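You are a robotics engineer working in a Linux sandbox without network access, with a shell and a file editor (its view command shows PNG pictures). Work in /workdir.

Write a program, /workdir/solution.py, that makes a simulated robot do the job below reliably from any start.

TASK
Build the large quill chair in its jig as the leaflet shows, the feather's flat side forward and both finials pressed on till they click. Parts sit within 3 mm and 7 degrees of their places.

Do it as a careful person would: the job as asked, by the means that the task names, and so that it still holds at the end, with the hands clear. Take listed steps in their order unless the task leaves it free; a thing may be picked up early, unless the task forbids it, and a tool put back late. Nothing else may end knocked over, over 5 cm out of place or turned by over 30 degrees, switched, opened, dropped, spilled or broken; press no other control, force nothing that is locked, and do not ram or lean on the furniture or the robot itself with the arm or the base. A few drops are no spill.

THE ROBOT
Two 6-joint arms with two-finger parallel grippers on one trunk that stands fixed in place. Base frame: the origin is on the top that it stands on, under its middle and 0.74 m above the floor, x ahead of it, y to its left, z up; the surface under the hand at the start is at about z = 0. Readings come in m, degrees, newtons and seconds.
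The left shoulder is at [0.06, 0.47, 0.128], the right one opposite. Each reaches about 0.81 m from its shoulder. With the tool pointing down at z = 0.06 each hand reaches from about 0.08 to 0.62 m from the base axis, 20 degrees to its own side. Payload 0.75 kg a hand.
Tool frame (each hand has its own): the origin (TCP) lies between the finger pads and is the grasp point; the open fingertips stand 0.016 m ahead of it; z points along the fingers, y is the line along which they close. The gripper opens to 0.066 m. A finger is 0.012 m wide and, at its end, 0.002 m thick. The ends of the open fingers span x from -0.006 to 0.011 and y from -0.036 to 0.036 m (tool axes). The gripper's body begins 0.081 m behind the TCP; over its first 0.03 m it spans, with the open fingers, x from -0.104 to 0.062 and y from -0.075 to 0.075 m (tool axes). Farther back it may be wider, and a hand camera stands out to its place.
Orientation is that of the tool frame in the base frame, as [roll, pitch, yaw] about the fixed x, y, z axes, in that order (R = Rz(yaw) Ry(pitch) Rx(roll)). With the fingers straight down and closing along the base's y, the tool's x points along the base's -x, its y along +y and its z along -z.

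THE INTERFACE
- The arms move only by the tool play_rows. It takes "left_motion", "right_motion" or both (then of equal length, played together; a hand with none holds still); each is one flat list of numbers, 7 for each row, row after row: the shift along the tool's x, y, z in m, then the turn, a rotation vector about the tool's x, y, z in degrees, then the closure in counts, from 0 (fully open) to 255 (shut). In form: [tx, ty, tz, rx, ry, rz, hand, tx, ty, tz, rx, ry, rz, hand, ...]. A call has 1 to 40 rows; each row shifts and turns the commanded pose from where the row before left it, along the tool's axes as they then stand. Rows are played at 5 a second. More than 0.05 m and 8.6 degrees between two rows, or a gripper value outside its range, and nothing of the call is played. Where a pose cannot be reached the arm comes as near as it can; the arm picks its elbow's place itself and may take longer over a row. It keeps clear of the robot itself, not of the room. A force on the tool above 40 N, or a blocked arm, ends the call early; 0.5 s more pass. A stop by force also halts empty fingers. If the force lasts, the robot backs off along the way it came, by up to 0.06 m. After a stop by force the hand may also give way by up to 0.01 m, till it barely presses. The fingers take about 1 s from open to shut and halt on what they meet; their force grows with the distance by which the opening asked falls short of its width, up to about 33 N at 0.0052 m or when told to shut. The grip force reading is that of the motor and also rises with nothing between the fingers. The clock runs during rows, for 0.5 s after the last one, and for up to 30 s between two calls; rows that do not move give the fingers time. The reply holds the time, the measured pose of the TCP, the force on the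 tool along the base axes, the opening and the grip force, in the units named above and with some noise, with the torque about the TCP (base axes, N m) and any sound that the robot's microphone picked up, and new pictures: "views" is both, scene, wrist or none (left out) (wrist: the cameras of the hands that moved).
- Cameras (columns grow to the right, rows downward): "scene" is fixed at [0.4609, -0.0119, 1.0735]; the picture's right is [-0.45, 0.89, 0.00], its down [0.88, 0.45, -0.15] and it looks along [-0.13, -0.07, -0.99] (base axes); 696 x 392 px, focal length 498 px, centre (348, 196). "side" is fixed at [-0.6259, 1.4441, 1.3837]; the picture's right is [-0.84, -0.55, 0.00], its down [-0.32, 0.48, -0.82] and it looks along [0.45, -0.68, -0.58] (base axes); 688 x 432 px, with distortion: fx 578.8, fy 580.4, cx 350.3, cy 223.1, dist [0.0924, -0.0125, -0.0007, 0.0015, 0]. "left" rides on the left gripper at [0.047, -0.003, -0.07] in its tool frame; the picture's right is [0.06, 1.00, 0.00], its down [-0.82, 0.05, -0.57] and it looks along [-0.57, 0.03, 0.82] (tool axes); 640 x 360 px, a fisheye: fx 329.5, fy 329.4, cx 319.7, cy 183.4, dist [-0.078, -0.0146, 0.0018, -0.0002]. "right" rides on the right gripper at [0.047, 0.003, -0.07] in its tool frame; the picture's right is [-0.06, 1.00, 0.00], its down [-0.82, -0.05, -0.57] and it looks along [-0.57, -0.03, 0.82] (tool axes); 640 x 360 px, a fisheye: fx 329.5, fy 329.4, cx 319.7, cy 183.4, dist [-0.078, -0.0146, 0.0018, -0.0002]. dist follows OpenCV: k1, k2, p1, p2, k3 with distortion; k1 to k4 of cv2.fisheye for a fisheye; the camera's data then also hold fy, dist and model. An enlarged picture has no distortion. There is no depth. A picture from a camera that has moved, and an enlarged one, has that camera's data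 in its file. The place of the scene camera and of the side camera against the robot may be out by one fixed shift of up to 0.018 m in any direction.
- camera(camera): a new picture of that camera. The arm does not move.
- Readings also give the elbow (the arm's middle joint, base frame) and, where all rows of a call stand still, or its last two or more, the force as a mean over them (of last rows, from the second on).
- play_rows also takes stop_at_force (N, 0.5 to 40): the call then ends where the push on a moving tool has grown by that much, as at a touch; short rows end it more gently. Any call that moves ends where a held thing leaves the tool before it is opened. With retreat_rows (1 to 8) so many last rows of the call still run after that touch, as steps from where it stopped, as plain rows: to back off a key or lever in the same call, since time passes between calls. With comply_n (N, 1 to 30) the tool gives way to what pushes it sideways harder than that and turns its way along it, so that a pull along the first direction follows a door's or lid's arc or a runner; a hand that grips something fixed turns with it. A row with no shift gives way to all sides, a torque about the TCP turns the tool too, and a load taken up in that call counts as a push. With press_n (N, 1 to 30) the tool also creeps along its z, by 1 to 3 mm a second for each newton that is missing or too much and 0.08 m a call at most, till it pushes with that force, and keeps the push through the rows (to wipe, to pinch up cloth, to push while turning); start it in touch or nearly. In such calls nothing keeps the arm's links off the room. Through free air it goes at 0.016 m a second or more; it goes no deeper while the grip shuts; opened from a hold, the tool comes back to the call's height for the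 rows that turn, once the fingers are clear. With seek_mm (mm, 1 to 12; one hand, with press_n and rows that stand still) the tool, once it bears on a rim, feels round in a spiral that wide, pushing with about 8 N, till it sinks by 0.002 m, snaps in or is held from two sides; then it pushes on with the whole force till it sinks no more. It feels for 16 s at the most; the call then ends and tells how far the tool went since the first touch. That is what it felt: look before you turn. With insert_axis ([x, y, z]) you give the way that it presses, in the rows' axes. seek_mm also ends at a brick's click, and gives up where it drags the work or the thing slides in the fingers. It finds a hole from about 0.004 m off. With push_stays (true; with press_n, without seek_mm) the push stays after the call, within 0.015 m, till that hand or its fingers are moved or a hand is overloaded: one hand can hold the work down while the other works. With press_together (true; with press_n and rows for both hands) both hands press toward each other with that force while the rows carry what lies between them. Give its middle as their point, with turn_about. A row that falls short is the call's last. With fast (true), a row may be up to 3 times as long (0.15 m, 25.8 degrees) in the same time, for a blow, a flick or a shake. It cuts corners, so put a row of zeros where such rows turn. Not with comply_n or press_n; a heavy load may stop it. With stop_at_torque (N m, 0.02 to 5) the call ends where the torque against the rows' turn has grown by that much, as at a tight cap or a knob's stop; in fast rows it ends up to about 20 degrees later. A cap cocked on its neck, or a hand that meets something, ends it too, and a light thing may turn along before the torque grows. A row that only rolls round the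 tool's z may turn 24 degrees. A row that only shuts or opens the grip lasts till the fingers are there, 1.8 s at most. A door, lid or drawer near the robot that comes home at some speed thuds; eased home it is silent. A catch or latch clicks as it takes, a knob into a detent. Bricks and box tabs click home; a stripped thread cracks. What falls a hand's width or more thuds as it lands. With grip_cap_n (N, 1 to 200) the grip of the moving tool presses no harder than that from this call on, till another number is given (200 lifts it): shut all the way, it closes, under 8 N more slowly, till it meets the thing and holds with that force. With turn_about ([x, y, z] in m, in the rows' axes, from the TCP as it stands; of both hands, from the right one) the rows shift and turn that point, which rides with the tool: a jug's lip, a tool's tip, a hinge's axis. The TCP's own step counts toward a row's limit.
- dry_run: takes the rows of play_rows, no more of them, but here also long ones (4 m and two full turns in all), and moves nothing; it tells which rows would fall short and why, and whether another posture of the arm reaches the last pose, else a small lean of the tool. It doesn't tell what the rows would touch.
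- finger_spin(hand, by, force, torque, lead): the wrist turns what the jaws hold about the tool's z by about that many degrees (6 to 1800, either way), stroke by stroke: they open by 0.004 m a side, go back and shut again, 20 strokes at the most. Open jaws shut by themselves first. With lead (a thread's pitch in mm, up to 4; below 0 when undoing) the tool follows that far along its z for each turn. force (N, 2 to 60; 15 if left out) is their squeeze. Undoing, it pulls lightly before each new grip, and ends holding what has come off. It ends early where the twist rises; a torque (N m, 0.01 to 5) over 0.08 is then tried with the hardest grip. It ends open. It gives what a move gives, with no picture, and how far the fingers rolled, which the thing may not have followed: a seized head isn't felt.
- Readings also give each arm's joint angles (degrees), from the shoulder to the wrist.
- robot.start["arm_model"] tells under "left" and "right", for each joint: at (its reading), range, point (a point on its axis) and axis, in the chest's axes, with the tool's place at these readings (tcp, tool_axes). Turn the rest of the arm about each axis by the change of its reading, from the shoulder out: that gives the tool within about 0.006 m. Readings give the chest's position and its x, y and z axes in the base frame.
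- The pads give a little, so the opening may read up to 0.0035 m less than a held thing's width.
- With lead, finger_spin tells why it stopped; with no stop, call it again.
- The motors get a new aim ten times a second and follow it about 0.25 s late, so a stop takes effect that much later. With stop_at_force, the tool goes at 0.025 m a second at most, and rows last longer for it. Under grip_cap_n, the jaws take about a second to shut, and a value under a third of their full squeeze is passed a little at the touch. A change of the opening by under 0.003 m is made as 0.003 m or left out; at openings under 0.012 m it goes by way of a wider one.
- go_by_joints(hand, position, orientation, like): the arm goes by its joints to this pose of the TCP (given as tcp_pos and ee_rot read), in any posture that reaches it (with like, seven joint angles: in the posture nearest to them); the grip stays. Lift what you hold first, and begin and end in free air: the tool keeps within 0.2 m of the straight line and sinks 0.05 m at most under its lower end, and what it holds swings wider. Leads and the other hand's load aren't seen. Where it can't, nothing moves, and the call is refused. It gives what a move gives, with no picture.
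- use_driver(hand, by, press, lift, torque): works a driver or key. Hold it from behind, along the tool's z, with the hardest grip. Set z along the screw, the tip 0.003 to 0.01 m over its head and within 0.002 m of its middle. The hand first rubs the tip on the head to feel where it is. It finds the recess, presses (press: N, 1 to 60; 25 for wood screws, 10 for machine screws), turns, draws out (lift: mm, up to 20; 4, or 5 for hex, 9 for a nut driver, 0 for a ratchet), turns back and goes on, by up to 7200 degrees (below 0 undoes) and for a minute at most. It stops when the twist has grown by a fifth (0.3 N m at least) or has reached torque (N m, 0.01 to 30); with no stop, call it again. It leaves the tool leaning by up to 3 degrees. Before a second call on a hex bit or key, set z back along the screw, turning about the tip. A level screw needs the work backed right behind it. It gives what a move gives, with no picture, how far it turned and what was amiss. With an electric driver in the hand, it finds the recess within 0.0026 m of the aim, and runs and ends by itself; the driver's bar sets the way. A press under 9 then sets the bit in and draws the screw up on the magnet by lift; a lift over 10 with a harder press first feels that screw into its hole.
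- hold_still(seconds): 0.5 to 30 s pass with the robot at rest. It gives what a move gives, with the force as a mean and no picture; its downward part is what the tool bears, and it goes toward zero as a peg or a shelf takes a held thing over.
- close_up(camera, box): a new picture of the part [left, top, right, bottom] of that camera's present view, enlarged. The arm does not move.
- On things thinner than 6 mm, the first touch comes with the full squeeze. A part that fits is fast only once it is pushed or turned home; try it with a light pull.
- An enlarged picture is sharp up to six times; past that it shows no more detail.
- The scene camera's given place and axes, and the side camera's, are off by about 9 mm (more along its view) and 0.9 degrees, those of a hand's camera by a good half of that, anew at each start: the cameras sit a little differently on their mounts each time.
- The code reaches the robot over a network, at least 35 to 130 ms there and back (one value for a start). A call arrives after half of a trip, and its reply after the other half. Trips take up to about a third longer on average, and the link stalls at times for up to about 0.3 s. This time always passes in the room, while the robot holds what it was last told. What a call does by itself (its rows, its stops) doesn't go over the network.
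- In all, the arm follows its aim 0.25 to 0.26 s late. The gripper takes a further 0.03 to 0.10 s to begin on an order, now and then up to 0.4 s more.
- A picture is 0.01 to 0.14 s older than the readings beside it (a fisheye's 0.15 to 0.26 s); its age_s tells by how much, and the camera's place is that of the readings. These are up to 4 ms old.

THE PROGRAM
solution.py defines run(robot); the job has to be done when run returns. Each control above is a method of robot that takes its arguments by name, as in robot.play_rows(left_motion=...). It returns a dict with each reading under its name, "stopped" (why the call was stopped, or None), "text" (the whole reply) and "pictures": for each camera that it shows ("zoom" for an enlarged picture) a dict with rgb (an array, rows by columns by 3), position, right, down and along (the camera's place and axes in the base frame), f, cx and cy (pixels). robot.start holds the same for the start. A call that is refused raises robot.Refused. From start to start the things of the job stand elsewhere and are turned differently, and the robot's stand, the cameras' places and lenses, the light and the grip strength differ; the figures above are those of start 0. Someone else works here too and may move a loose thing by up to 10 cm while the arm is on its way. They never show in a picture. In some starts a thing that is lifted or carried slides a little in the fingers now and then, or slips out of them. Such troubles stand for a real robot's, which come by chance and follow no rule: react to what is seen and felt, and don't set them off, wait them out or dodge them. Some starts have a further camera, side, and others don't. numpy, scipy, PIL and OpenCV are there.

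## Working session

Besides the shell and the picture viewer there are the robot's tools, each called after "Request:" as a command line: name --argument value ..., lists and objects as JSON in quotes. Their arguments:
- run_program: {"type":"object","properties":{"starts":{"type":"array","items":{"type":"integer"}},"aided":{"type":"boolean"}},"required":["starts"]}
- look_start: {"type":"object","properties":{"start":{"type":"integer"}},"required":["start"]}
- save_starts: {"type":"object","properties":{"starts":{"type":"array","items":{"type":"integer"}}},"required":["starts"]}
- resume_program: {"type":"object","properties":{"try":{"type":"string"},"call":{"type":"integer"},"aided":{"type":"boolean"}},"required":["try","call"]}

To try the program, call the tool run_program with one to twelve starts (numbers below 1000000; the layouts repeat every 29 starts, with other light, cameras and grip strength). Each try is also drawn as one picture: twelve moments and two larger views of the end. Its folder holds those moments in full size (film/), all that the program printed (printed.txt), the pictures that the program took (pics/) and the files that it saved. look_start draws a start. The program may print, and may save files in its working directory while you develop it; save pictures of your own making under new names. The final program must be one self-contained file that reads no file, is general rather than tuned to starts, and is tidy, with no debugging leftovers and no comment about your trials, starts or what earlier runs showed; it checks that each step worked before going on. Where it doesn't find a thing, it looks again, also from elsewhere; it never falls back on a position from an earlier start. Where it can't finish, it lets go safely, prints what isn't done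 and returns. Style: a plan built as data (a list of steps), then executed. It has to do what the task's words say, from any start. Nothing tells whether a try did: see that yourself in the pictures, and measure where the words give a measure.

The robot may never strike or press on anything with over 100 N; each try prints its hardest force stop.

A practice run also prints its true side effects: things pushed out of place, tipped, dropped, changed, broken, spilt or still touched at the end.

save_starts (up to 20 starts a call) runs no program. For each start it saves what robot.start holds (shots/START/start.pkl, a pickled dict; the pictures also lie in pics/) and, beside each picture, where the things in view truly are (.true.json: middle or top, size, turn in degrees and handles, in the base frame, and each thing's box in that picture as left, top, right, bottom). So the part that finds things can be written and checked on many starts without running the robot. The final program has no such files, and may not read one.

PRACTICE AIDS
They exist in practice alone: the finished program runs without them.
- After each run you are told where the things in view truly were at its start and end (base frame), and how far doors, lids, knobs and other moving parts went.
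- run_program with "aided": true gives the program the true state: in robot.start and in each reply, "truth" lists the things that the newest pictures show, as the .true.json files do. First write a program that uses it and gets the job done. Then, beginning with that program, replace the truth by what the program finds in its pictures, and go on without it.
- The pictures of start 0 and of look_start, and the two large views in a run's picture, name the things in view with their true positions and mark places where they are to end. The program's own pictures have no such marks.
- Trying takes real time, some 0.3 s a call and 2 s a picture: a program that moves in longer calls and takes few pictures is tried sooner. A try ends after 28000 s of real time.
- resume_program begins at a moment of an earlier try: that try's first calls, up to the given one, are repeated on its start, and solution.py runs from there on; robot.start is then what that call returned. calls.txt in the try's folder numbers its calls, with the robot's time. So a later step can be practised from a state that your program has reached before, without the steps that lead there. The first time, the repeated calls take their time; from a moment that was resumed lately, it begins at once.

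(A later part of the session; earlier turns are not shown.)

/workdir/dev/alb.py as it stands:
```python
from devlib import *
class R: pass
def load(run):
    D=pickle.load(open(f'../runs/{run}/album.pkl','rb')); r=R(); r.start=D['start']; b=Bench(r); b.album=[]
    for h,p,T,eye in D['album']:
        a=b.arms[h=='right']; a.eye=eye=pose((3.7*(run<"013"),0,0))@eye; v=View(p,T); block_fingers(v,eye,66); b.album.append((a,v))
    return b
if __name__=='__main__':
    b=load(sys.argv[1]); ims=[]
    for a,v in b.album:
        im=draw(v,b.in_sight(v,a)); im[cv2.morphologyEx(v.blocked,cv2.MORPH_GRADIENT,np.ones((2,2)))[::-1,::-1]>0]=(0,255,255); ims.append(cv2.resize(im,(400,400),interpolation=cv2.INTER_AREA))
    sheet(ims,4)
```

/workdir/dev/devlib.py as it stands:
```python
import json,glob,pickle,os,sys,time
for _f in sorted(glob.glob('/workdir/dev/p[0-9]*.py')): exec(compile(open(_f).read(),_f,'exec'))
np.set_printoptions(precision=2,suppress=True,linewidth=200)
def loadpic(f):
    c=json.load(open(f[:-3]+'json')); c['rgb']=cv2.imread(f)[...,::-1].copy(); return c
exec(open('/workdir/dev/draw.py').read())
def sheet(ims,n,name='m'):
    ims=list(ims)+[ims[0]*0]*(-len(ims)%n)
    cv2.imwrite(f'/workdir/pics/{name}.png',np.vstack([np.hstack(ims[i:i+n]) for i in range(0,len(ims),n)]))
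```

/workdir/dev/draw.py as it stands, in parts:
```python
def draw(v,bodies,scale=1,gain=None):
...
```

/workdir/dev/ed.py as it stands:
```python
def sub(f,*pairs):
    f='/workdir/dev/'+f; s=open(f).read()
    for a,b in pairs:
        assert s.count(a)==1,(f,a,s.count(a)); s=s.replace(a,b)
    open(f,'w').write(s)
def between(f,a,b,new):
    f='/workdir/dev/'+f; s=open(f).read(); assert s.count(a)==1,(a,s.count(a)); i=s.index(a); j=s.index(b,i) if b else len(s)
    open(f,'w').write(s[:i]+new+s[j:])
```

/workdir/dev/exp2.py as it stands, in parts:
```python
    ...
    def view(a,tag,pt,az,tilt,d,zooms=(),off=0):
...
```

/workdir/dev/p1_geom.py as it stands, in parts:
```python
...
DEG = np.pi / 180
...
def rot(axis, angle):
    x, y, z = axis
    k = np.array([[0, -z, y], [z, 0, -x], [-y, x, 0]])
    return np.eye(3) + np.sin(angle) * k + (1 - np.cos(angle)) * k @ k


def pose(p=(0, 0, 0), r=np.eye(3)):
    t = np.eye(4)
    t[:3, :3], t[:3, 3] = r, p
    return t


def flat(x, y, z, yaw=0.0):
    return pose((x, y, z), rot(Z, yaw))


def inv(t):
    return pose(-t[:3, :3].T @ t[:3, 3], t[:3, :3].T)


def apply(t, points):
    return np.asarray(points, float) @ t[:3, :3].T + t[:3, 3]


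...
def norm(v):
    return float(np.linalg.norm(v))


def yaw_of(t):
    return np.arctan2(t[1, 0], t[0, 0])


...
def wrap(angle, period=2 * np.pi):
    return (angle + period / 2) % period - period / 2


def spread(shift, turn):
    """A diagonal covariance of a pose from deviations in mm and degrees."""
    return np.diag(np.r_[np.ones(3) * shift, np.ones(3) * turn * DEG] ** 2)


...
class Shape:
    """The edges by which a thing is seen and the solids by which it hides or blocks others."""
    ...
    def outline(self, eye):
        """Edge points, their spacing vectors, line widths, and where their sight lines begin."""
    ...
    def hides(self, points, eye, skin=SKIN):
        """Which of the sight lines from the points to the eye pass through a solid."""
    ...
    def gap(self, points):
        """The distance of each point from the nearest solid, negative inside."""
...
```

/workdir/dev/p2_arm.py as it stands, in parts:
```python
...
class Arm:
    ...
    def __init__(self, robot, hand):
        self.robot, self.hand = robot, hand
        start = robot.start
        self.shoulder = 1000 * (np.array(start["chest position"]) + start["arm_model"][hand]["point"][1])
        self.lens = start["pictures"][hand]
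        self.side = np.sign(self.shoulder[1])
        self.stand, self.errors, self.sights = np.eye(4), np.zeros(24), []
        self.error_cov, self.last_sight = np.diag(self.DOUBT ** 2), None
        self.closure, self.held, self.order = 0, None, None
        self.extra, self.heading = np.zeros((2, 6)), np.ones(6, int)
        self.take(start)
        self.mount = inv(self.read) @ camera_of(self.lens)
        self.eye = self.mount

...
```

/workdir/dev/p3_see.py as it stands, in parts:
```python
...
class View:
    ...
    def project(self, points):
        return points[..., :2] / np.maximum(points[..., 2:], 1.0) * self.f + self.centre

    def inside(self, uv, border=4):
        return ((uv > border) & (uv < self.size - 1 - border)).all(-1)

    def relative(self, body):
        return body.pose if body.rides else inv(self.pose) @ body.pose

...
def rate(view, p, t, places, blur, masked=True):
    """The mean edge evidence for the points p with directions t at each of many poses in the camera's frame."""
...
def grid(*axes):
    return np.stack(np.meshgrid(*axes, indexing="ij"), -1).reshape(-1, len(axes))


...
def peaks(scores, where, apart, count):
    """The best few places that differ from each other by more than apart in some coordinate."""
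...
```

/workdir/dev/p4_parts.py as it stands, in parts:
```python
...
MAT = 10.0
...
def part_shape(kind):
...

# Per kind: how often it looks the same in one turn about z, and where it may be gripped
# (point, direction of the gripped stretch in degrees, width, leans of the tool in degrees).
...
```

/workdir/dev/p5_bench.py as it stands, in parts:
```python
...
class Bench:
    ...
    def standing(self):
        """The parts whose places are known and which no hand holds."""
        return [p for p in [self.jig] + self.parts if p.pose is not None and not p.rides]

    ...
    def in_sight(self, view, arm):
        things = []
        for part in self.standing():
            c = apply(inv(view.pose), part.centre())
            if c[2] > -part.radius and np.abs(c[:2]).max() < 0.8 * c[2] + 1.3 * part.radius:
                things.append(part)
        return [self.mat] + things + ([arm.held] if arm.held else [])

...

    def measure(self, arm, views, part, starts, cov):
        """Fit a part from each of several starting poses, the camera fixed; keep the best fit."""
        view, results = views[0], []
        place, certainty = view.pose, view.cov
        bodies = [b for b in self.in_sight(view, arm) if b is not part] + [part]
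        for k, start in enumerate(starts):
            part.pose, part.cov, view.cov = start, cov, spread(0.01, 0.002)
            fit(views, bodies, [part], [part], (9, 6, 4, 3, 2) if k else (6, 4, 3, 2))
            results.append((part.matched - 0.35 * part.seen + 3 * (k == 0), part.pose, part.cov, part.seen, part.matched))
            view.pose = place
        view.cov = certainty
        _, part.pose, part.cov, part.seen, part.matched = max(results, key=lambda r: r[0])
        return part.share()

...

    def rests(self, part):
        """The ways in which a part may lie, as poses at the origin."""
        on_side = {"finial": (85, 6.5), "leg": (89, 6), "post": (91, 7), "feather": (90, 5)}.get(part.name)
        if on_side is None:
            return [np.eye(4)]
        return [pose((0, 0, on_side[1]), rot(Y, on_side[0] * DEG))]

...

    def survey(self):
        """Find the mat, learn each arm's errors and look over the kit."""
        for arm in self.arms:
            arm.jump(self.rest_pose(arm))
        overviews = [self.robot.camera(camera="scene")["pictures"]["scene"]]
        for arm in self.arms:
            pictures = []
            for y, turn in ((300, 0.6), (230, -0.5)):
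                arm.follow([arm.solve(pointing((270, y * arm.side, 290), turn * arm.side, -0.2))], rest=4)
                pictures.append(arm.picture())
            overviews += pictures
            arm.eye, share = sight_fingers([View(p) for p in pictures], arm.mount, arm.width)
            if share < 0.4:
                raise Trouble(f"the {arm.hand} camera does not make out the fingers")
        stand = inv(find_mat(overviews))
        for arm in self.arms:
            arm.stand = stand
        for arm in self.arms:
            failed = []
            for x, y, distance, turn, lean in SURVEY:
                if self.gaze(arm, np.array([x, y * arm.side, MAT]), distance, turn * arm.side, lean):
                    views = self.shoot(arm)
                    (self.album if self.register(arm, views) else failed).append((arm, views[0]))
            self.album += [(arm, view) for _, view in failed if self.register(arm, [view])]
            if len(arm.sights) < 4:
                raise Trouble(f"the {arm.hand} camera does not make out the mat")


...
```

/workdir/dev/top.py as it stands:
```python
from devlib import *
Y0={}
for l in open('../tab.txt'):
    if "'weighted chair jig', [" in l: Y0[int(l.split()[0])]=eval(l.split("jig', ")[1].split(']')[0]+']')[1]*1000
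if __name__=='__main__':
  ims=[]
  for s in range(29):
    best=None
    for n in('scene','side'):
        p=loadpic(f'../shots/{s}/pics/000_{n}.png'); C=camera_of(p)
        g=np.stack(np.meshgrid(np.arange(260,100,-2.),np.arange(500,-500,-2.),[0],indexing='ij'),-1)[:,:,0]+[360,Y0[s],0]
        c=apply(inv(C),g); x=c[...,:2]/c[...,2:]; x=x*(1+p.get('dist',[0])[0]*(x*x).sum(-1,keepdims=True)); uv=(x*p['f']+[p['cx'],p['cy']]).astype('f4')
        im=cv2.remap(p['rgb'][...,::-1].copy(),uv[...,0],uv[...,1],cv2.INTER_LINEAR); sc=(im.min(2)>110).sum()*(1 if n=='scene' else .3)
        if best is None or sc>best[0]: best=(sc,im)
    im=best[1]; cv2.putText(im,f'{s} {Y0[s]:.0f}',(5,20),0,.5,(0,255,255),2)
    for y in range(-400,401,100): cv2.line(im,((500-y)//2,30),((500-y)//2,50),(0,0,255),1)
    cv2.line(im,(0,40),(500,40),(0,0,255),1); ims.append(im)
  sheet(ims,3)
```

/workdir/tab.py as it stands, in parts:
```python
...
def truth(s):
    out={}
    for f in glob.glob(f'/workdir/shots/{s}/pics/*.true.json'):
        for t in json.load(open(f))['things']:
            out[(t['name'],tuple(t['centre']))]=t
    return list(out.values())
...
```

Request:
run_program --starts '[1,2,5,13,16,18,24,26]'

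```text
start 1: the program ran to its end; ended at 84 s after 49 calls; force stops 0; side effects: none; picture: runs/013_start1/film.png
truly, at the start (base frame, m): swan quill leg middle [0.455, 0.17, 0.054], turned -90.0 degrees; swan quill leg middle [0.455, 0.122, 0.054], turned -90.0 degrees; swan quill leg middle [0.455, 0.074, 0.054], turned -90.0 degrees; swan quill leg middle [0.455, 0.026, 0.054], turned -90.0 degrees; quill stretcher frame middle [0.35, 0.035, 0.023], turned -90.0 degrees; maple seat frame middle [0.28, 0.208, 0.021], turned -110.0 degrees; long quill post middle [0.465, -0.286, 0.08], turned -90.0 degrees; long quill post middle [0.465, -0.398, 0.08], turned -90.0 degrees; maple back rail middle [0.38, -0.3, 0.023], turned -90.0 degrees; feather splat middle [0.465, -0.339, 0.055], turned -90.0 degrees; arched crest rail middle [0.508, -0.279, 0.02], turned 96.0 degrees; drop-in seat pad middle [0.313, -0.437, 0.019], turned -131.0 degrees; brass finial middle [0.373, -0.528, 0.017], turned 74.0 degrees; brass finial middle [0.43, -0.447, 0.017], turned -21.0 degrees; weighted chair jig middle [0.325, -0.13, 0.023], turned -90.0 degrees; chair job board middle [0.36, -0.13, 0.014], turned -90.0 degrees
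truly, at the end (base frame, m): swan quill leg middle [0.455, 0.17, 0.054], turned -90.0 degrees; swan quill leg middle [0.455, 0.122, 0.054], turned -90.0 degrees; swan quill leg middle [0.455, 0.074, 0.054], turned -90.0 degrees; swan quill leg middle [0.455, 0.026, 0.054], turned -90.0 degrees; quill stretcher frame middle [0.35, 0.035, 0.023], turned -90.0 degrees; maple seat frame middle [0.28, 0.208, 0.021], turned -110.0 degrees; long quill post middle [0.465, -0.286, 0.08], turned -90.0 degrees; long quill post middle [0.465, -0.398, 0.08], turned -90.0 degrees; maple back rail middle [0.38, -0.3, 0.023], turned -90.0 degrees; feather splat middle [0.465, -0.339, 0.055], turned -90.0 degrees; arched crest rail middle [0.508, -0.279, 0.02], turned 96.0 degrees; drop-in seat pad middle [0.313, -0.437, 0.019], turned -131.0 degrees; brass finial middle [0.373, -0.528, 0.017], turned 74.0 degrees; brass finial middle [0.43, -0.447, 0.017], turned -21.0 degrees; weighted chair jig middle [0.325, -0.13, 0.023], turned -90.0 degrees; chair job board middle [0.36, -0.13, 0.014], turned -90.0 degrees
left 6 [-362.  129.    2.] eye-kin [ 4.01 -2.13 -1.92  0.35  0.31  0.32]
right 6 [-360.  129.    1.] eye-kin [ 7.37 -7.59  2.73 -0.22  0.01  0.16]
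cpu 12

start 2: the program ran to its end; ended at 91 s after 49 calls; force stops 0; side effects: none; picture: runs/013_start2/film.png
truly, at the start (base frame, m): swan quill leg middle [0.455, 0.32, 0.054], turned -90.0 degrees; swan quill leg middle [0.455, 0.272, 0.054], turned -90.0 degrees; swan quill leg middle [0.455, 0.224, 0.054], turned -90.0 degrees; swan quill leg middle [0.455, 0.176, 0.054], turned -90.0 degrees; quill stretcher frame middle [0.35, 0.185, 0.023], turned -90.0 degrees; maple seat frame middle [0.286, 0.362, 0.02], turned 38.0 degrees; long quill post middle [0.465, -0.136, 0.08], turned -90.0 degrees; long quill post middle [0.465, -0.248, 0.08], turned -90.0 degrees; maple back rail middle [0.38, -0.15, 0.023], turned -90.0 degrees; feather splat middle [0.465, -0.189, 0.055], turned -90.0 degrees; arched crest rail middle [0.427, 0.06, 0.02], turned -99.0 degrees; drop-in seat pad middle [0.485, -0.352, 0.019], turned -4.0 degrees; brass finial middle [0.468, -0.303, 0.017], turned -56.0 degrees; brass finial middle [0.34, -0.408, 0.007], turned -147.0 degrees; weighted chair jig middle [0.325, 0.02, 0.023], turned -90.0 degrees; chair job board middle [0.36, 0.02, 0.014], turned -90.0 degrees
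truly, at the end (base frame, m): swan quill leg middle [0.455, 0.32, 0.054], turned -90.0 degrees; swan quill leg middle [0.455, 0.272, 0.054], turned -90.0 degrees; swan quill leg middle [0.455, 0.224, 0.054], turned -90.0 degrees; swan quill leg middle [0.455, 0.176, 0.054], turned -90.0 degrees; quill stretcher frame middle [0.35, 0.185, 0.023], turned -90.0 degrees; maple seat frame middle [0.286, 0.362, 0.02], turned 38.0 degrees; long quill post middle [0.465, -0.136, 0.08], turned -90.0 degrees; long quill post middle [0.465, -0.248, 0.08], turned -90.0 degrees; maple back rail middle [0.38, -0.15, 0.023], turned -90.0 degrees; feather splat middle [0.465, -0.189, 0.055], turned -90.0 degrees; arched crest rail middle [0.427, 0.06, 0.02], turned -99.0 degrees; drop-in seat pad middle [0.485, -0.352, 0.019], turned -4.0 degrees; brass finial middle [0.468, -0.303, 0.017], turned -56.0 degrees; brass finial middle [0.34, -0.408, 0.007], turned -147.0 degrees; weighted chair jig middle [0.325, 0.02, 0.023], turned -90.0 degrees; chair job board middle [0.36, 0.02, 0.014], turned -90.0 degrees
left 6 [-368.  -21.   -2.] eye-kin [ 0.15  0.36  1.84 -0.55  0.34  0.11]
right 6 [-343.  -23.    2.] eye-kin [ 0.23  0.1  -2.75 -0.1  -0.39  0.54]
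cpu 18

start 5: the program ran to its end; ended at 89 s after 49 calls; force stops 0; side effects: none; picture: runs/013_start5/film.png
truly, at the start (base frame, m): swan quill leg middle [0.455, 0.17, 0.054], turned -90.0 degrees; swan quill leg middle [0.455, 0.122, 0.054], turned -90.0 degrees; swan quill leg middle [0.455, 0.074, 0.054], turned -90.0 degrees; swan quill leg middle [0.455, 0.026, 0.054], turned -90.0 degrees; quill stretcher frame middle [0.35, 0.035, 0.023], turned -90.0 degrees; maple seat frame middle [0.288, 0.184, 0.022], turned 60.0 degrees; long quill post middle [0.465, -0.286, 0.08], turned -90.0 degrees; long quill post middle [0.465, -0.398, 0.08], turned -90.0 degrees; maple back rail middle [0.38, -0.3, 0.023], turned -90.0 degrees; feather splat middle [0.465, -0.339, 0.055], turned -90.0 degrees; arched crest rail middle [0.485, -0.199, 0.02], turned 80.0 degrees; drop-in seat pad middle [0.285, -0.497, 0.019], turned 55.0 degrees; brass finial middle [0.327, -0.406, 0.017], turned -71.0 degrees; brass finial middle [0.411, -0.399, 0.017], turned -67.0 degrees; weighted chair jig middle [0.325, -0.13, 0.023], turned -90.0 degrees; chair job board middle [0.36, -0.13, 0.014], turned -90.0 degrees
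truly, at the end (base frame, m): swan quill leg middle [0.455, 0.17, 0.054], turned -90.0 degrees; swan quill leg middle [0.455, 0.122, 0.054], turned -90.0 degrees; swan quill leg middle [0.455, 0.074, 0.054], turned -90.0 degrees; swan quill leg middle [0.455, 0.026, 0.054], turned -90.0 degrees; quill stretcher frame middle [0.35, 0.035, 0.023], turned -90.0 degrees; maple seat frame middle [0.288, 0.184, 0.022], turned 60.0 degrees; long quill post middle [0.465, -0.286, 0.08], turned -90.0 degrees; long quill post middle [0.465, -0.398, 0.08], turned -90.0 degrees; maple back rail middle [0.38, -0.3, 0.023], turned -90.0 degrees; feather splat middle [0.465, -0.339, 0.055], turned -90.0 degrees; arched crest rail middle [0.485, -0.199, 0.02], turned 80.0 degrees; drop-in seat pad middle [0.285, -0.497, 0.019], turned 55.0 degrees; brass finial middle [0.327, -0.406, 0.017], turned -71.0 degrees; brass finial middle [0.411, -0.399, 0.017], turned -67.0 degrees; weighted chair jig middle [0.325, -0.13, 0.023], turned -90.0 degrees; chair job board middle [0.36, -0.13, 0.014], turned -90.0 degrees
left 6 [-358.  131.    1.] eye-kin [-7.86 -3.51  7.16  0.36 -0.18  0.12]
right 6 [-374.  129.    0.] eye-kin [ 1.72 -0.72  4.1  -0.22 -0.11 -0.23]
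cpu 16

start 13: the program ran to its end; ended at 85 s after 49 calls; force stops 0; side effects: none; picture: runs/013_start13/film.png
truly, at the start (base frame, m): swan quill leg middle [0.455, 0.32, 0.054], turned -90.0 degrees; swan quill leg middle [0.455, 0.272, 0.054], turned -90.0 degrees; swan quill leg middle [0.455, 0.224, 0.054], turned -90.0 degrees; swan quill leg middle [0.455, 0.176, 0.054], turned -90.0 degrees; quill stretcher frame middle [0.35, 0.185, 0.023], turned -90.0 degrees; maple seat frame middle [0.367, 0.365, 0.022], turned -177.0 degrees; long quill post middle [0.465, -0.136, 0.08], turned -90.0 degrees; long quill post middle [0.465, -0.248, 0.08], turned -90.0 degrees; maple back rail middle [0.38, -0.15, 0.023], turned -90.0 degrees; feather splat middle [0.465, -0.189, 0.055], turned -90.0 degrees; arched crest rail middle [0.507, -0.049, 0.02], turned 93.0 degrees; drop-in seat pad middle [0.341, -0.374, 0.019], turned -151.0 degrees; brass finial middle [0.35, -0.237, 0.017], turned 149.0 degrees; brass finial middle [0.508, -0.244, 0.017], turned 173.0 degrees; weighted chair jig middle [0.325, 0.02, 0.023], turned -90.0 degrees; chair job board middle [0.36, 0.02, 0.014], turned -90.0 degrees
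truly, at the end (base frame, m): swan quill leg middle [0.455, 0.32, 0.054], turned -90.0 degrees; swan quill leg middle [0.455, 0.272, 0.054], turned -90.0 degrees; swan quill leg middle [0.455, 0.224, 0.054], turned -90.0 degrees; swan quill leg middle [0.455, 0.176, 0.054], turned -90.0 degrees; quill stretcher frame middle [0.35, 0.185, 0.023], turned -90.0 degrees; maple seat frame middle [0.367, 0.365, 0.022], turned -177.0 degrees; long quill post middle [0.465, -0.136, 0.08], turned -90.0 degrees; long quill post middle [0.465, -0.248, 0.08], turned -90.0 degrees; maple back rail middle [0.38, -0.15, 0.023], turned -90.0 degrees; feather splat middle [0.465, -0.189, 0.055], turned -90.0 degrees; arched crest rail middle [0.507, -0.049, 0.02], turned 93.0 degrees; drop-in seat pad middle [0.341, -0.374, 0.019], turned -151.0 degrees; brass finial middle [0.35, -0.237, 0.017], turned 149.0 degrees; brass finial middle [0.508, -0.244, 0.017], turned 173.0 degrees; weighted chair jig middle [0.325, 0.02, 0.023], turned -90.0 degrees; chair job board middle [0.36, 0.02, 0.014], turned -90.0 degrees
left 6 [-367.  -21.   -0.] eye-kin [ 2.31 -2.98  5.93  0.34  0.95  0.03]
right 6 [-358.  -20.    1.] eye-kin [-2.88 -4.2   8.71  0.28  0.11 -0.04]
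cpu 15

start 16: the program ran to its end; ended at 88 s after 49 calls; force stops 0; side effects: none; picture: runs/013_start16/film.png
truly, at the start (base frame, m): swan quill leg middle [0.455, 0.32, 0.054], turned -90.0 degrees; swan quill leg middle [0.455, 0.272, 0.054], turned -90.0 degrees; swan quill leg middle [0.455, 0.224, 0.054], turned -90.0 degrees; swan quill leg middle [0.455, 0.176, 0.054], turned -90.0 degrees; quill stretcher frame middle [0.35, 0.185, 0.023], turned -90.0 degrees; maple seat frame middle [0.367, 0.345, 0.023], turned -80.0 degrees; long quill post middle [0.465, -0.136, 0.08], turned -90.0 degrees; long quill post middle [0.465, -0.248, 0.08], turned -90.0 degrees; maple back rail middle [0.38, -0.15, 0.023], turned -90.0 degrees; feather splat middle [0.465, -0.189, 0.055], turned -90.0 degrees; arched crest rail middle [0.33, -0.15, 0.028], turned -90.0 degrees; drop-in seat pad middle [0.431, -0.302, 0.019], turned -15.0 degrees; brass finial middle [0.519, -0.25, 0.017], turned -134.0 degrees; brass finial middle [0.328, -0.425, 0.007], turned 119.0 degrees; weighted chair jig middle [0.325, 0.02, 0.023], turned -90.0 degrees; chair job board middle [0.36, 0.02, 0.014], turned -90.0 degrees
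truly, at the end (base frame, m): swan quill leg middle [0.455, 0.32, 0.054], turned -90.0 degrees; swan quill leg middle [0.455, 0.272, 0.054], turned -90.0 degrees; swan quill leg middle [0.455, 0.224, 0.054], turned -90.0 degrees; swan quill leg middle [0.455, 0.176, 0.054], turned -90.0 degrees; quill stretcher frame middle [0.35, 0.185, 0.023], turned -90.0 degrees; maple seat frame middle [0.367, 0.345, 0.023], turned -80.0 degrees; long quill post middle [0.465, -0.136, 0.08], turned -90.0 degrees; long quill post middle [0.465, -0.248, 0.08], turned -90.0 degrees; maple back rail middle [0.38, -0.15, 0.023], turned -90.0 degrees; feather splat middle [0.465, -0.189, 0.055], turned -90.0 degrees; arched crest rail middle [0.33, -0.15, 0.028], turned -90.0 degrees; drop-in seat pad middle [0.431, -0.302, 0.019], turned -15.0 degrees; brass finial middle [0.519, -0.25, 0.017], turned -134.0 degrees; brass finial middle [0.328, -0.425, 0.007], turned 119.0 degrees; weighted chair jig middle [0.325, 0.02, 0.023], turned -90.0 degrees; chair job board middle [0.36, 0.02, 0.014], turned -90.0 degrees
left 6 [-357.  -20.    1.] eye-kin [ 5.96  2.46 -4.89  0.35  0.05  0.07]
right 6 [-360.  -20.    1.] eye-kin [ 1.55 -5.67 -7.95  0.26 -0.32  0.16]
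cpu 18

start 18: the program ran to its end; ended at 82 s after 49 calls; force stops 0; side effects: none; picture: runs/013_start18/film.png
truly, at the start (base frame, m): swan quill leg middle [0.455, 0.32, 0.054], turned -90.0 degrees; swan quill leg middle [0.455, 0.272, 0.054], turned -90.0 degrees; swan quill leg middle [0.455, 0.224, 0.054], turned -90.0 degrees; swan quill leg middle [0.455, 0.176, 0.054], turned -90.0 degrees; quill stretcher frame middle [0.35, 0.185, 0.023], turned -90.0 degrees; maple seat frame middle [0.53, 0.359, 0.014], turned -100.0 degrees; long quill post middle [0.465, -0.136, 0.08], turned -90.0 degrees; long quill post middle [0.465, -0.248, 0.08], turned -90.0 degrees; maple back rail middle [0.38, -0.15, 0.023], turned -90.0 degrees; feather splat middle [0.465, -0.189, 0.055], turned -90.0 degrees; arched crest rail middle [0.448, -0.027, 0.02], turned 75.0 degrees; drop-in seat pad middle [0.288, -0.265, 0.019], turned -54.0 degrees; brass finial middle [0.428, -0.261, 0.017], turned -41.0 degrees; brass finial middle [0.471, -0.334, 0.017], turned -39.0 degrees; weighted chair jig middle [0.325, 0.02, 0.023], turned -90.0 degrees; chair job board middle [0.36, 0.02, 0.014], turned -90.0 degrees
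truly, at the end (base frame, m): swan quill leg middle [0.455, 0.32, 0.054], turned -90.0 degrees; swan quill leg middle [0.455, 0.272, 0.054], turned -90.0 degrees; swan quill leg middle [0.455, 0.224, 0.054], turned -90.0 degrees; swan quill leg middle [0.455, 0.176, 0.054], turned -90.0 degrees; quill stretcher frame middle [0.35, 0.185, 0.023], turned -90.0 degrees; maple seat frame middle [0.53, 0.359, 0.014], turned -100.0 degrees; long quill post middle [0.465, -0.136, 0.08], turned -90.0 degrees; long quill post middle [0.465, -0.248, 0.08], turned -90.0 degrees; maple back rail middle [0.38, -0.15, 0.023], turned -90.0 degrees; feather splat middle [0.465, -0.189, 0.055], turned -90.0 degrees; arched crest rail middle [0.448, -0.027, 0.02], turned 75.0 degrees; drop-in seat pad middle [0.288, -0.265, 0.019], turned -54.0 degrees; brass finial middle [0.428, -0.261, 0.017], turned -41.0 degrees; brass finial middle [0.471, -0.334, 0.017], turned -39.0 degrees; weighted chair jig middle [0.325, 0.02, 0.023], turned -90.0 degrees; chair job board middle [0.36, 0.02, 0.014], turned -90.0 degrees
left 6 [-361.  -20.   -0.] eye-kin [4.08 3.31 2.7  0.24 0.38 0.15]
right 6 [-356.  -20.    1.] eye-kin [ 1.72 -4.29 -7.68  0.68 -0.34 -0.55]
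cpu 11

start 24: the program ran to its end; ended at 91 s after 49 calls; force stops 0; side effects: none; picture: runs/013_start24/film.png
truly, at the start (base frame, m): swan quill leg middle [0.455, 0.32, 0.054], turned -90.0 degrees; swan quill leg middle [0.455, 0.272, 0.054], turned -90.0 degrees; swan quill leg middle [0.455, 0.224, 0.054], turned -90.0 degrees; swan quill leg middle [0.455, 0.176, 0.054], turned -90.0 degrees; quill stretcher frame middle [0.35, 0.185, 0.023], turned -90.0 degrees; maple seat frame middle [0.268, 0.337, 0.02], turned 141.0 degrees; long quill post middle [0.465, -0.136, 0.08], turned -90.0 degrees; long quill post middle [0.465, -0.248, 0.08], turned -90.0 degrees; maple back rail middle [0.38, -0.15, 0.023], turned -90.0 degrees; feather splat middle [0.465, -0.189, 0.055], turned -90.0 degrees; arched crest rail middle [0.442, -0.059, 0.02], turned -68.0 degrees; drop-in seat pad middle [0.444, -0.37, 0.019], turned -27.0 degrees; brass finial middle [0.351, -0.235, 0.017], turned 143.0 degrees; brass finial middle [0.567, -0.224, 0.007], turned -4.0 degrees; weighted chair jig middle [0.325, 0.02, 0.023], turned -90.0 degrees; chair job board middle [0.36, 0.02, 0.014], turned -90.0 degrees
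truly, at the end (base frame, m): swan quill leg middle [0.455, 0.32, 0.054], turned -90.0 degrees; swan quill leg middle [0.455, 0.272, 0.054], turned -90.0 degrees; swan quill leg middle [0.455, 0.224, 0.054], turned -90.0 degrees; swan quill leg middle [0.455, 0.176, 0.054], turned -90.0 degrees; quill stretcher frame middle [0.35, 0.185, 0.023], turned -90.0 degrees; maple seat frame middle [0.268, 0.337, 0.02], turned 141.0 degrees; long quill post middle [0.465, -0.136, 0.08], turned -90.0 degrees; long quill post middle [0.465, -0.248, 0.08], turned -90.0 degrees; maple back rail middle [0.38, -0.15, 0.023], turned -90.0 degrees; feather splat middle [0.465, -0.189, 0.055], turned -90.0 degrees; arched crest rail middle [0.442, -0.059, 0.02], turned -68.0 degrees; drop-in seat pad middle [0.444, -0.37, 0.019], turned -27.0 degrees; brass finial middle [0.351, -0.235, 0.017], turned 143.0 degrees; brass finial middle [0.567, -0.224, 0.007], turned -4.0 degrees; weighted chair jig middle [0.325, 0.02, 0.023], turned -90.0 degrees; chair job board middle [0.36, 0.02, 0.014], turned -90.0 degrees
left 6 [-363.  -21.   -1.] eye-kin [-2.    1.42 -0.53  0.96  0.21  0.24]
right 6 [-361.  -18.   -2.] eye-kin [-1.64 -3.08  8.22  0.24 -0.13 -0.28]
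cpu 16

start 26: the program ran to its end; ended at 91 s after 49 calls; force stops 0; side effects: none; picture: runs/013_start26/film.png
truly, at the start (base frame, m): swan quill leg middle [0.455, 0.17, 0.054], turned -90.0 degrees; swan quill leg middle [0.455, 0.122, 0.054], turned -90.0 degrees; swan quill leg middle [0.455, 0.074, 0.054], turned -90.0 degrees; swan quill leg middle [0.455, 0.026, 0.054], turned -90.0 degrees; quill stretcher frame middle [0.35, 0.035, 0.023], turned -90.0 degrees; maple seat frame middle [0.479, 0.26, 0.015], turned 80.0 degrees; long quill post middle [0.465, -0.286, 0.08], turned -90.0 degrees; long quill post middle [0.465, -0.398, 0.08], turned -90.0 degrees; maple back rail middle [0.38, -0.3, 0.023], turned -90.0 degrees; feather splat middle [0.465, -0.339, 0.055], turned -90.0 degrees; arched crest rail middle [0.506, -0.152, 0.02], turned -94.0 degrees; drop-in seat pad middle [0.234, -0.358, 0.019], turned 104.0 degrees; brass finial middle [0.402, -0.392, 0.017], turned -175.0 degrees; brass finial middle [0.353, -0.435, 0.017], turned -54.0 degrees; weighted chair jig middle [0.325, -0.13, 0.023], turned -90.0 degrees; chair job board middle [0.36, -0.13, 0.014], turned -90.0 degrees
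truly, at the end (base frame, m): swan quill leg middle [0.455, 0.17, 0.054], turned -90.0 degrees; swan quill leg middle [0.455, 0.122, 0.054], turned -90.0 degrees; swan quill leg middle [0.455, 0.074, 0.054], turned -90.0 degrees; swan quill leg middle [0.455, 0.026, 0.054], turned -90.0 degrees; quill stretcher frame middle [0.35, 0.035, 0.023], turned -90.0 degrees; maple seat frame middle [0.479, 0.26, 0.015], turned 80.0 degrees; long quill post middle [0.465, -0.286, 0.08], turned -90.0 degrees; long quill post middle [0.465, -0.398, 0.08], turned -90.0 degrees; maple back rail middle [0.38, -0.3, 0.023], turned -90.0 degrees; feather splat middle [0.465, -0.339, 0.055], turned -90.0 degrees; arched crest rail middle [0.506, -0.152, 0.02], turned -94.0 degrees; drop-in seat pad middle [0.234, -0.358, 0.019], turned 104.0 degrees; brass finial middle [0.402, -0.392, 0.017], turned -175.0 degrees; brass finial middle [0.353, -0.435, 0.017], turned -54.0 degrees; weighted chair jig middle [0.325, -0.13, 0.023], turned -90.0 degrees; chair job board middle [0.36, -0.13, 0.014], turned -90.0 degrees
left 6 [-358.  130.    1.] eye-kin [-3.23  2.9  -0.86  0.28  0.16  0.15]
right 6 [-367.  131.   -0.] eye-kin [ 4.82 -0.12 -4.6  -0.05 -0.51 -0.33]
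cpu 14
```

```bash
cd /workdir/dev; cat >> alb.py <<'E'
from top import Y0
sys.path.insert(0,'/workdir'); from tab import truth
NM={'stretcher':'quill stretcher frame','seat':'maple seat frame','rail':'maple back rail','crest':'arched crest rail','pad':'drop-in seat pad','finial':'brass finial'}
RUNS=[os.path.basename(os.path.dirname(f)) for f in sorted(glob.glob('/workdir/runs/01[2-9]*/album.pkl')) if '012_start1/' not in f]
def true_poses(s,part):
    s%=29; out=[]
    for t in truth(s):
        if t['name']!=NM[part.name]: continue
        c=np.array(t['centre'])*1000-[360,Y0[s],0]; R=rot(Z,(t['yaw']+90)*DEG)
        if part.name=='finial': R=rot(Z,t['yaw']*DEG)@rot(Y,85*DEG)
        out.append(pose(c-R@part.middle,R))
    return out
E
cat > col.py <<'E'
from alb import *
def tones(v):
    l=np.log(cv2.blur(v.smooth,(3,3))+4); r,g,b=cv2.split(l); t=cv2.merge([r-g,g-b,(r+g+b)/3])
    uv=v.project(apply(inv(v.pose),grid(np.arange(-150,151,10.),np.arange(-390,391,10.),[10]))); uv=uv[v.inside(uv)].astype(int)
    uv=uv[v.blocked[uv[:,1],uv[:,0]]==0]; m=t[uv[:,1],uv[:,0]]; m=m[m[:,0]<np.percentile(m[:,0],60)]
    return t-np.median(m,0), np.median(m,0)
def interior(v,shape,P,others=()):
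    px=grid(np.arange(0,v.size[0],3.),np.arange(0,v.size[1],3.)); px=px[v.blocked[px[:,1].astype(int),px[:,0].astype(int)]==0]
    far=np.c_[(px-v.centre)/v.f,np.ones(len(px))]*700; B=inv(inv(v.pose)@P)
    return px[shape.hides(apply(B,far),B[:3,3],1.2)].astype(int)
for run in RUNS:
    b=load(run); s=int(run.split('start')[1]); TT=[tones(v) for a,v in b.album]; o=[f'{s:2d} mat {np.median([t[1] for t in TT],0)}']
    bat=Shape(); bat.boxes=b.mat.shape.boxes[1:3]
    for part in b.parts[7:13]+[b.jig,'rack']:
        L=[]
        for (a,v),(t,_) in zip(b.album,TT):
            for P in ([np.eye(4)] if part=='rack' else [part.pose] if part is b.jig else true_poses(s,part)):
                px=interior(v,bat if part=='rack' else part.shape,P)
                if len(px)>25 and apply(inv(v.pose),P[:3,3])[2]<400 : L.append(np.median(t[px[:,1],px[:,0]],0))
        if L: o.append(f"{'rack' if part=='rack' else part.name[:4]} {np.median(L,0)}")
    print(*[x.replace('0.','.').replace('  ',' ') for x in o])
E
python col.py
```

```text
 0 mat [-.11 .17 4.2 ] stre [ .29 .14 -.02] seat [.33 .22 .5 ] pad [ .97 -.11 -.46] rail [.33 .23 .24] cres [ .5  .16 -.47] fini [ .39 .82 -.59] jig [ .49 .18 -.41] rack [.44 .31 .1 ]
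 7 mat [-.1  .19 4.53] stre [ .28 .11 -.28] seat [.31 .21 .39] pad [ 1.02 -.12 -.47] rail [.33 .23 .26] cres [ .5  .22 -.74] fini [ .51 .94 -.63] jig [ .45 .14 -.3 ] rack [.41 .3 .01]
 1 mat [-.12 .16 4.6 ] stre [ .31 .16 -.33] seat [.29 .19 .49] pad [ 1.06 -.1 -.35] rail [.34 .24 .23] cres [ .53 .26 -.75] fini [ .38 .83 -.67] jig [ .47 .15 -.38] rack [.42 .3 .09]
13 mat [-.11 .24 4.49] stre [ .3  .15 -.16] seat [.32 .23 .39] pad [ 1.1 -.12 -.46] rail [.35 .25 .13] cres [ .53 .26 -.74] fini [ .39 .74 -.46] jig [ .43 .14 -.32] rack [.42 .31 .09]
16 mat [-.1  .24 4.4 ] stre [ .29 .15 -.13] seat [.32 .22 .42] pad [ 1.03 -.11 -.47] rail [.35 .25 .16] cres [ .5  .16 -.39] fini [ .45 .87 -.5 ] jig [ .43 .15 -.38] rack [.42 .31 .07]
18 mat [-.12 .22 4.72] stre [ .29 .14 -.13] seat [.28 .21 .32] pad [ 1.07 -.13 -.37] rail [.33 .24 .18] cres [ .51 .23 -.7 ] fini [ .4  .85 -.79] jig [ .42 .13 -.35] rack [.4 .29 .08]
 2 mat [-.11 .15 4.66] stre [ .3  .13 -.18] seat [.32 .25 .02] pad [ 1.03 -.11 -.53] rail [.33 .23 .31] cres [ .51 .18 -.61] fini [ .42 .84 -.62] jig [ .42 .14 -.33] rack [.42 .29 .08]
24 mat [-.1  .16 4.59] stre [.25 .12 .11] seat [.32 .2 .45] pad [ 1.08 -.09 -.7 ] rail [.34 .24 .17] cres [ .51 .22 -.8 ] fini [ .43 .78 -.57] jig [ .42 .13 -.36] rack [.41 .29 .07]
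26 mat [-.11 .19 4.48] stre [ .32 .17 -.33] seat [.28 .2 .38] pad [ 1.08 -.13 -.28] rail [.37 .27 .1 ] cres [ .52 .26 -.78] fini [ .38 .84 -.62] jig [ .46 .15 -.35] rack [.42 .31 .04]
 5 mat [-.1  .2  4.58] stre [ .3  .14 -.25] seat [.3 .18 .41] pad [ 1.08 -.12 -.37] rail [.33 .24 .28] cres [ .53 .25 -.85] fini [ .39 .78 -.6 ] jig [ .47 .15 -.33] rack [.42 .31 .03]
```

```bash
cd /workdir/dev; python - <<'E'
from ed import *
between('p4_parts.py','# Per kind: how often',None,'''# Per kind: how often it looks the same in one turn about z; its colour against the mat's (log of red to
# green, of green to blue and of brightness) with the leeway; and where it may be gripped (point,
# direction of the gripped stretch in degrees, width, leans of the tool in degrees).
IVORY, MAPLE = ((0.28, 0.13, 0.2), (0.12, 0.12, 0.8)), ((0.32, 0.22, 0.3), (0.07, 0.07, 0.55))
WALNUT, BRASS = ((0.51, 0.2, -0.6), (0.1, 0.12, 0.6)), ((0.42, 0.85, -0.6), (0.2, 0.3, 0.9))
RED = (1.05, -0.1, -0.45), (0.35, 0.25, 0.8)
FLAT, STEEP = range(-40, 41, 10), [*range(-60, -29, 10), *range(20, 61, 10)]
KINDS = {
    "jig": (2, WALNUT, []),
    "leg": (24, IVORY, [((0, 0, z), 0, 9, STEEP) for z in (50, 60)]),
    "post": (24, IVORY, [((0, 0, z), 0, 9, STEEP) for z in (48, 60)]),
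    "stretcher": (2, IVORY, [((0, y, 4.5), 0, 8, FLAT) for y in (32, -32)]
                  + [((x, 0, 4.5), 90, 8, FLAT) for x in (27, -27)]),
    "seat": (1, MAPLE, [((x, 0, 5), a, w, FLAT) for x, w in ((-31.5, 19), (36.5, 29)) for a in (90, -90)]
             + [((0, y, 5), a, 26, FLAT) for y in (35, -35) for a in (0, 180)]),
    "pad": (4, RED, [((0, 0, 13), 0, 52, FLAT)]),
    "rail": (2, MAPLE, [((0, 0, 4.5), 90, 16, FLAT)]),
    "crest": (2, WALNUT, [((0, 0, 7), 90, 13, FLAT)]),
    "feather": (1, BRASS, [((0, 0, 17), a, 10, (40, 50, -50)) for a in (0, 15, -15, 30)]),
    "finial": (24, BRASS, [((0, 0, 10), 0, 15, [*range(-90, 91, 10)])]),
}


class Part(Body):
    """A part of the kit; its pose is None while it is not known."""

    def __init__(self, kind, place=None, cov=None):
        super().__init__(kind, part_shape(kind), place, cov)
        self.turns, self.colour, self.handles = KINDS[kind]
        self.built = False
        points = np.vstack([self.shape.outline(500 * eye)[0] for eye in (X, Y, Z)]
                           + [grid(*np.linspace(lo, hi, 5).T) for lo, hi in self.shape.boxes])
        self.hull = points[np.unique(np.rint(points / 5), axis=0, return_index=True)[1]]
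        lo, hi = points.min(0), points.max(0)
        self.middle = (lo + hi) / 2
        self.radius = np.linalg.norm(self.hull - self.middle, axis=1).max()
        inner = self.middle + grid(*[np.arange(-(n // 3), n // 3 + 1) * 1.5 for n in hi - lo])
        inner = inner[self.shape.gap(inner) < -3.1]
        if kind in ("stretcher", "feather"):
            inner = inner[np.abs(inner[:, :2]).min(1) < 16] if kind == "stretcher" else inner[inner[:, 2] < 23]
        self.cores = inner[np.random.default_rng(0).permutation(len(inner))[:24]]

    def centre(self):
        return apply(self.pose, self.middle)

    def twins(self, place):
        """The poses that cannot be told from this one."""
        return [place @ flat(0, 0, 0, 2 * np.pi * k / self.turns) for k in range(self.turns)]

    def rests(self):
        """The ways in which it may lie, as poses with its middle over the origin."""
        tilt, height = {"finial": (85, 6.5), "leg": (89, 6), "post": (91, 7), "feather": (90, 5)}.get(self.name, (0, 0))
        lying = rot(Y, tilt * DEG)
        return [pose((0, 0, height) - lying @ self.middle * (1, 1, 0), lying)]


''')
between('p5_bench.py','    def rests(self, part):','    def survey(self):','''    def likeness(self, arm, view, part):
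        """How much each pixel has the part's colour; the mat serves as the measure for the light."""
        r, g, b = cv2.split(np.log(cv2.blur(view.smooth, (3, 3)) + 4))
        tones = cv2.merge([r - g, g - b, (r + g + b) / 3])
        c = apply(inv(view.pose), grid(np.arange(-150, 151, 6.0), np.arange(-390, 391, 6.0), [MAT]))
        u, v = view.project(c[view.inside(view.project(c)) & (c[:, 2] > 20)]).astype(int).T
        mat = tones[v, u][view.blocked[v, u] == 0]
        if len(mat) > 500 or len(mat) > 50 and arm.white is None:
            arm.white = np.median(mat[mat[:, 0] <= np.percentile(mat[:, 0], 50)], 0)
        tone, leeway = part.colour
        like = np.exp(-0.5 * (((tones - arm.white - tone) / leeway) ** 2).sum(2)).astype(np.float32)
        return np.pad(np.where(view.blocked, np.float32(0.25), like), 1, constant_values=0.2)

    def ground(self, part):
        """Points on which a loose part may lie."""
        ground = grid(np.arange(-300, 270, 3.0), np.arange(-560, 560, 3.0), [0])
        ground[(np.abs(ground[:, :2]) < (160, 400)).all(1), 2] = MAT
        ground = ground[self.room.shape.gap(ground + (0, 0, 14)) > -4]
        if part.name in ("stretcher", "seat", "rail", "crest"):
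            battens = Shape()
            battens.boxes = self.mat.shape.boxes[3:]
            ground[battens.gap(ground) < 36, 2] = 16
        for other in self.standing():
            if other is not part:
                near = np.flatnonzero(np.linalg.norm(ground - other.centre(), axis=1) < other.radius + 30)
                taken = other.shape.gap(apply(inv(other.pose), ground[near] + (0, 0, 7))) < 6
                ground = np.delete(ground, near[taken], 0)
        return ground

    def spot(self, arm, view, part, ground):
        """Search one picture for a loose part; returns how well the best place fits, and that place."""
        like, to_cam, found = self.likeness(arm, view, part), inv(view.pose), []

        def colour(points):
            u, v = np.moveaxis(np.clip(view.project(apply(to_cam, points)) + 1.5, 0, view.size + 1).astype(int), -1, 0)
            return like[v, u].mean(-1)

        c = apply(to_cam, ground)
        ground = ground[view.inside(view.project(c), 5) & (c[:, 2] < 480) & (c[:, 2] > 30)]
        period = 2 * np.pi / (part.turns if part.turns < 24 else 1)
        for rest in part.rests():
            for yaw in np.linspace(0, period, int(period * max(part.radius, 14) / 5), endpoint=False):
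                lying = flat(0, 0, 0, yaw) @ rest
                cores, spots = apply(lying, part.cores), ground
                for count, least in ((4, 0.25), (24, 0.42)):
                    spots = spots[colour(spots[:, None] + cores[:count]) > least]
                if not len(spots):
                    continue
                places = np.tile(lying, (len(spots), 1, 1))
                places[:, :3, 3] += spots
                for count, keep in ((24, 100), (140, 5)):
                    eye = inv(to_cam @ places[0])[:3, 3]
                    p, t, _, start, ok = part.shape.outline(eye)
                    thin = np.flatnonzero(ok)[::len(p) // (2 * count) + 1]
                    thin = thin[~part.shape.hides(start[thin], eye)]
                    scores = rate(view, p[thin], t[thin], to_cam @ places, 3)
                    scores += 0.25 * colour(part.cores @ places[:, :3, :3].transpose(0, 2, 1) + places[:, None, :3, 3])
                    order = np.argsort(-scores)[:keep]
                    places, scores = places[order], scores[order]
                found += zip(scores, places)
        best, known = (0, None), (part.pose, part.cov)
        if found:
            scores, places = np.array([f[0] for f in found]), np.array([f[1] for f in found])
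            ends = part.middle + np.array([(0, 0, 0), (part.radius, 0, 0) if part.turns < 24 else (0, 0, part.radius)])
            for k in peaks(scores, np.array([apply(place, ends).ravel() for place in places]), 8, 4):
                share = self.measure(arm, [view], part, [places[k]], self.lying_doubt(part), wide=True)
                free = 1 - view.covered(apply(to_cam @ part.pose, part.hull))
                best = max(best, (share * free * colour(apply(part.pose, part.cores)) ** 0.5, part.pose, share,free,colour(apply(part.pose, part.cores))), key=lambda b: b[0])
        part.pose, part.cov = known
        return best

    def lying_doubt(self, part):
        if part.name in ("stretcher", "seat", "rail", "crest", "pad"):
            return spread((4, 4, 4), (4, 4, 6))
        return spread((1.0, 4, 4), (12, 2, 0.1))

''')
sub('p5_bench.py',('def measure(self, arm, views, part, starts, cov):','def measure(self, arm, views, part, starts, cov, wide=False):'),('if k else (6, 4, 3, 2)','if k or wide else (6, 4, 3, 2)'))
sub('p3_see.py',('    def relative(self, body):','''    def covered(self, points):
        """The share of the points (camera's frame) that lie outside the picture or behind the fingers."""
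        u, v = np.clip(self.project(points) + 1.5, 0, self.size + 1).astype(int).T
        return float(np.pad(self.blocked, 1, constant_values=1)[v, u].mean())

    def relative(self, body):'''))
sub('p2_arm.py',('self.closure, self.held, self.order = 0, None, None','self.closure, self.held, self.order, self.white = 0, None, None, None'))
E
cat > det.py <<'E'
from alb import *
for run in RUNS[int(sys.argv[1])::2]:
    b=load(run); s=int(run.split('start')[1]); o=[]
    for part in b.parts[7:14]:
        t0=time.time(); good=[]; bad=[(0,)]; tr=true_poses(s,part); G=b.ground(part); best=(0,None)
        for a,v in b.album:
            sc,P,*x=b.spot(a,v,part,G)
            if P is None: continue
            d,y=min([(norm(apply(P,part.middle)-apply(T,part.middle)),(wrap(yaw_of(P)-yaw_of(T),2*np.pi/part.turns) if part.turns<24 else wrap(np.arctan2(P[1,2],P[0,2])-np.arctan2(T[1,2],T[0,2])))/DEG) for T in tr]+[(999,0)])
            (good if d<12 else bad).append((sc,d,y,*x))
            if sc>best[0]: best=(sc,P)
        part.pose=best[1]; part.cov=spread(2,2)
        g=max(good+[(0,0,0,0,0,0)]); o.append(f'{part.name[:4]} {g[0]:.2f}({g[1]:.0f},{g[2]:.0f})x{len(good)}/{max(bad)[0]:.2f} {time.time()-t0:.0f}s')
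    print(s,*o,sep='|',flush=True)
E
export OMP_NUM_THREADS=1 OPENBLAS_NUM_THREADS=1; python det.py 0 & python det.py 1; wait
```

```text
0|stre 0.75(0,0)x4/0.61 8s|seat 0.61(0,1)x1/0.45 12s|pad 0.95(3,1)x4/0.00 1s|rail 0.66(1,0)x2/0.61 5s|cres 0.68(1,0)x3/0.63 2s|fini 0.57(1,-109)x3/0.50 2s|fini 0.43(1,-88)x1/0.50 2s
7|stre 0.74(1,0)x3/0.60 8s|seat 0.58(1,0)x1/0.43 12s|pad 0.96(3,0)x2/0.25 2s|rail 0.68(1,-0)x5/0.66 5s|cres 0.71(0,1)x6/0.69 3s|fini 0.55(3,121)x3/0.43 2s|fini 0.44(1,-127)x1/0.43 2s
1|stre 0.78(1,0)x4/0.35 8s|seat 0.47(1,180)x1/0.48 13s|pad 0.95(4,0)x3/0.00 1s|rail 0.78(1,0)x4/0.63 5s|cres 0.72(0,0)x3/0.60 2s|fini 0.58(1,167)x3/0.41 2s|fini 0.53(1,-125)x3/0.41 2s
13|stre 0.83(0,0)x5/0.31 9s|seat 0.67(2,0)x1/0.37 14s|pad 0.83(3,1)x1/0.00 1s|rail 0.63(1,0)x4/0.64 6s|cres 0.71(0,-0)x6/0.71 3s|fini 0.53(0,-110)x3/0.55 2s|fini 0.53(0,-110)x3/0.45 2s
16|stre 0.76(1,0)x5/0.33 8s|seat 0.50(1,-0)x3/0.36 12s|pad 0.96(3,-0)x3/0.08 1s|rail 0.65(1,0)x5/0.61 5s|cres 0.70(0,0)x2/0.65 2s|fini 0.54(6,-99)x3/0.47 2s|fini 0.00(0,0)x0/0.51 2s
18|stre 0.81(0,0)x5/0.42 9s|seat 0.60(1,-0)x1/0.49 13s|pad 0.96(3,0)x2/0.19 1s|rail 0.71(1,0)x3/0.77 5s|cres 0.74(1,-0)x4/0.64 2s|fini 0.58(1,-111)x3/0.50 2s|fini 0.56(0,-110)x3/0.50 2s
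2|stre 0.83(1,0)x4/0.52 9s|seat 0.52(1,-0)x1/0.42 14s|pad 0.97(5,0)x2/0.34 1s|rail 0.72(1,0)x6/0.50 6s|cres 0.76(0,-0)x6/0.42 3s|fini 0.63(0,-88)x3/0.55 2s|fini 0.53(2,75)x3/0.55 2s
24|stre 0.83(1,0)x4/0.33 10s|seat 0.58(1,0)x1/0.45 13s|pad 0.97(3,0)x1/0.00 1s|rail 0.69(1,0)x5/0.52 6s|cres 0.70(0,0)x5/0.67 3s|fini 0.57(5,-147)x3/0.48 2s|fini 0.53(3,-116)x3/0.62 2s
26|stre 0.77(0,0)x4/0.57 8s|seat 0.72(0,0)x1/0.44 12s|pad 0.86(4,0)x3/0.00 1s|rail 0.70(1,-0)x2/0.69 5s|cres 0.75(0,0)x5/0.68 3s|fini 0.57(1,69)x3/0.42 2s|fini 0.41(4,-109)x3/0.42 2s
5|stre 0.80(0,0)x4/0.39 8s|seat 0.00(0,0)x0/0.40 12s|pad 0.94(4,-0)x1/0.16 1s|rail 0.74(1,0)x4/0.52 5s|cres 0.64(1,0)x5/0.70 3s|fini 0.47(1,-122)x3/0.45 2s|fini 0.44(3,-109)x3/0.45 2s
```

```bash
cd /workdir/dev; cat > det2.py <<'E'
from alb import *
def crop(v,b,a,part,P,n=260):
    part.pose=P; bodies=[x for x in b.in_sight(v,a) if x is not part]+[part]
    c=apply(inv(v.pose),part.centre()); uv=v.project(c); r=v.f*part.radius*1.5/c[2]
    im=draw(v,[part],2)[::-1,::-1]; M=np.array([[n/4/r,0,n/2-uv[0]*n/2/r],[0,n/4/r,n/2-uv[1]*n/2/r]])
    return np.ascontiguousarray(cv2.warpAffine(im,M,(n,n),flags=cv2.INTER_AREA)[::-1,::-1])
if __name__=='__main__':
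  ims=[]
  for run in RUNS:
    b=load(run); s=int(run.split('start')[1])
    for part in b.parts[8],b.parts[12]:
        T=true_poses(s,part)[0]; L=[(v.covered(apply(inv(v.pose)@T,part.hull))+apply(inv(v.pose),T[:3,3])[2]/2000,i) for i,(a,v) in enumerate(b.album) if apply(inv(v.pose),T[:3,3])[2]>30]
        a,v=b.album[min(L)[1]]; G=b.ground(part); G=G[np.linalg.norm(G-apply(T,part.middle),axis=1)<25]; r=b.spot(a,v,part,G)
        im=crop(v,b,a,part,r[1] if r[1] is not None else T); cv2.putText(im,f'{s} '+' '.join('%.2f'%x for x in r[2:]),(3,15),0,.5,(0,255,255),1); ims.append(im); part.pose=None
  sheet(ims,5)
E
python det2.py
```

```text
(no output)
```

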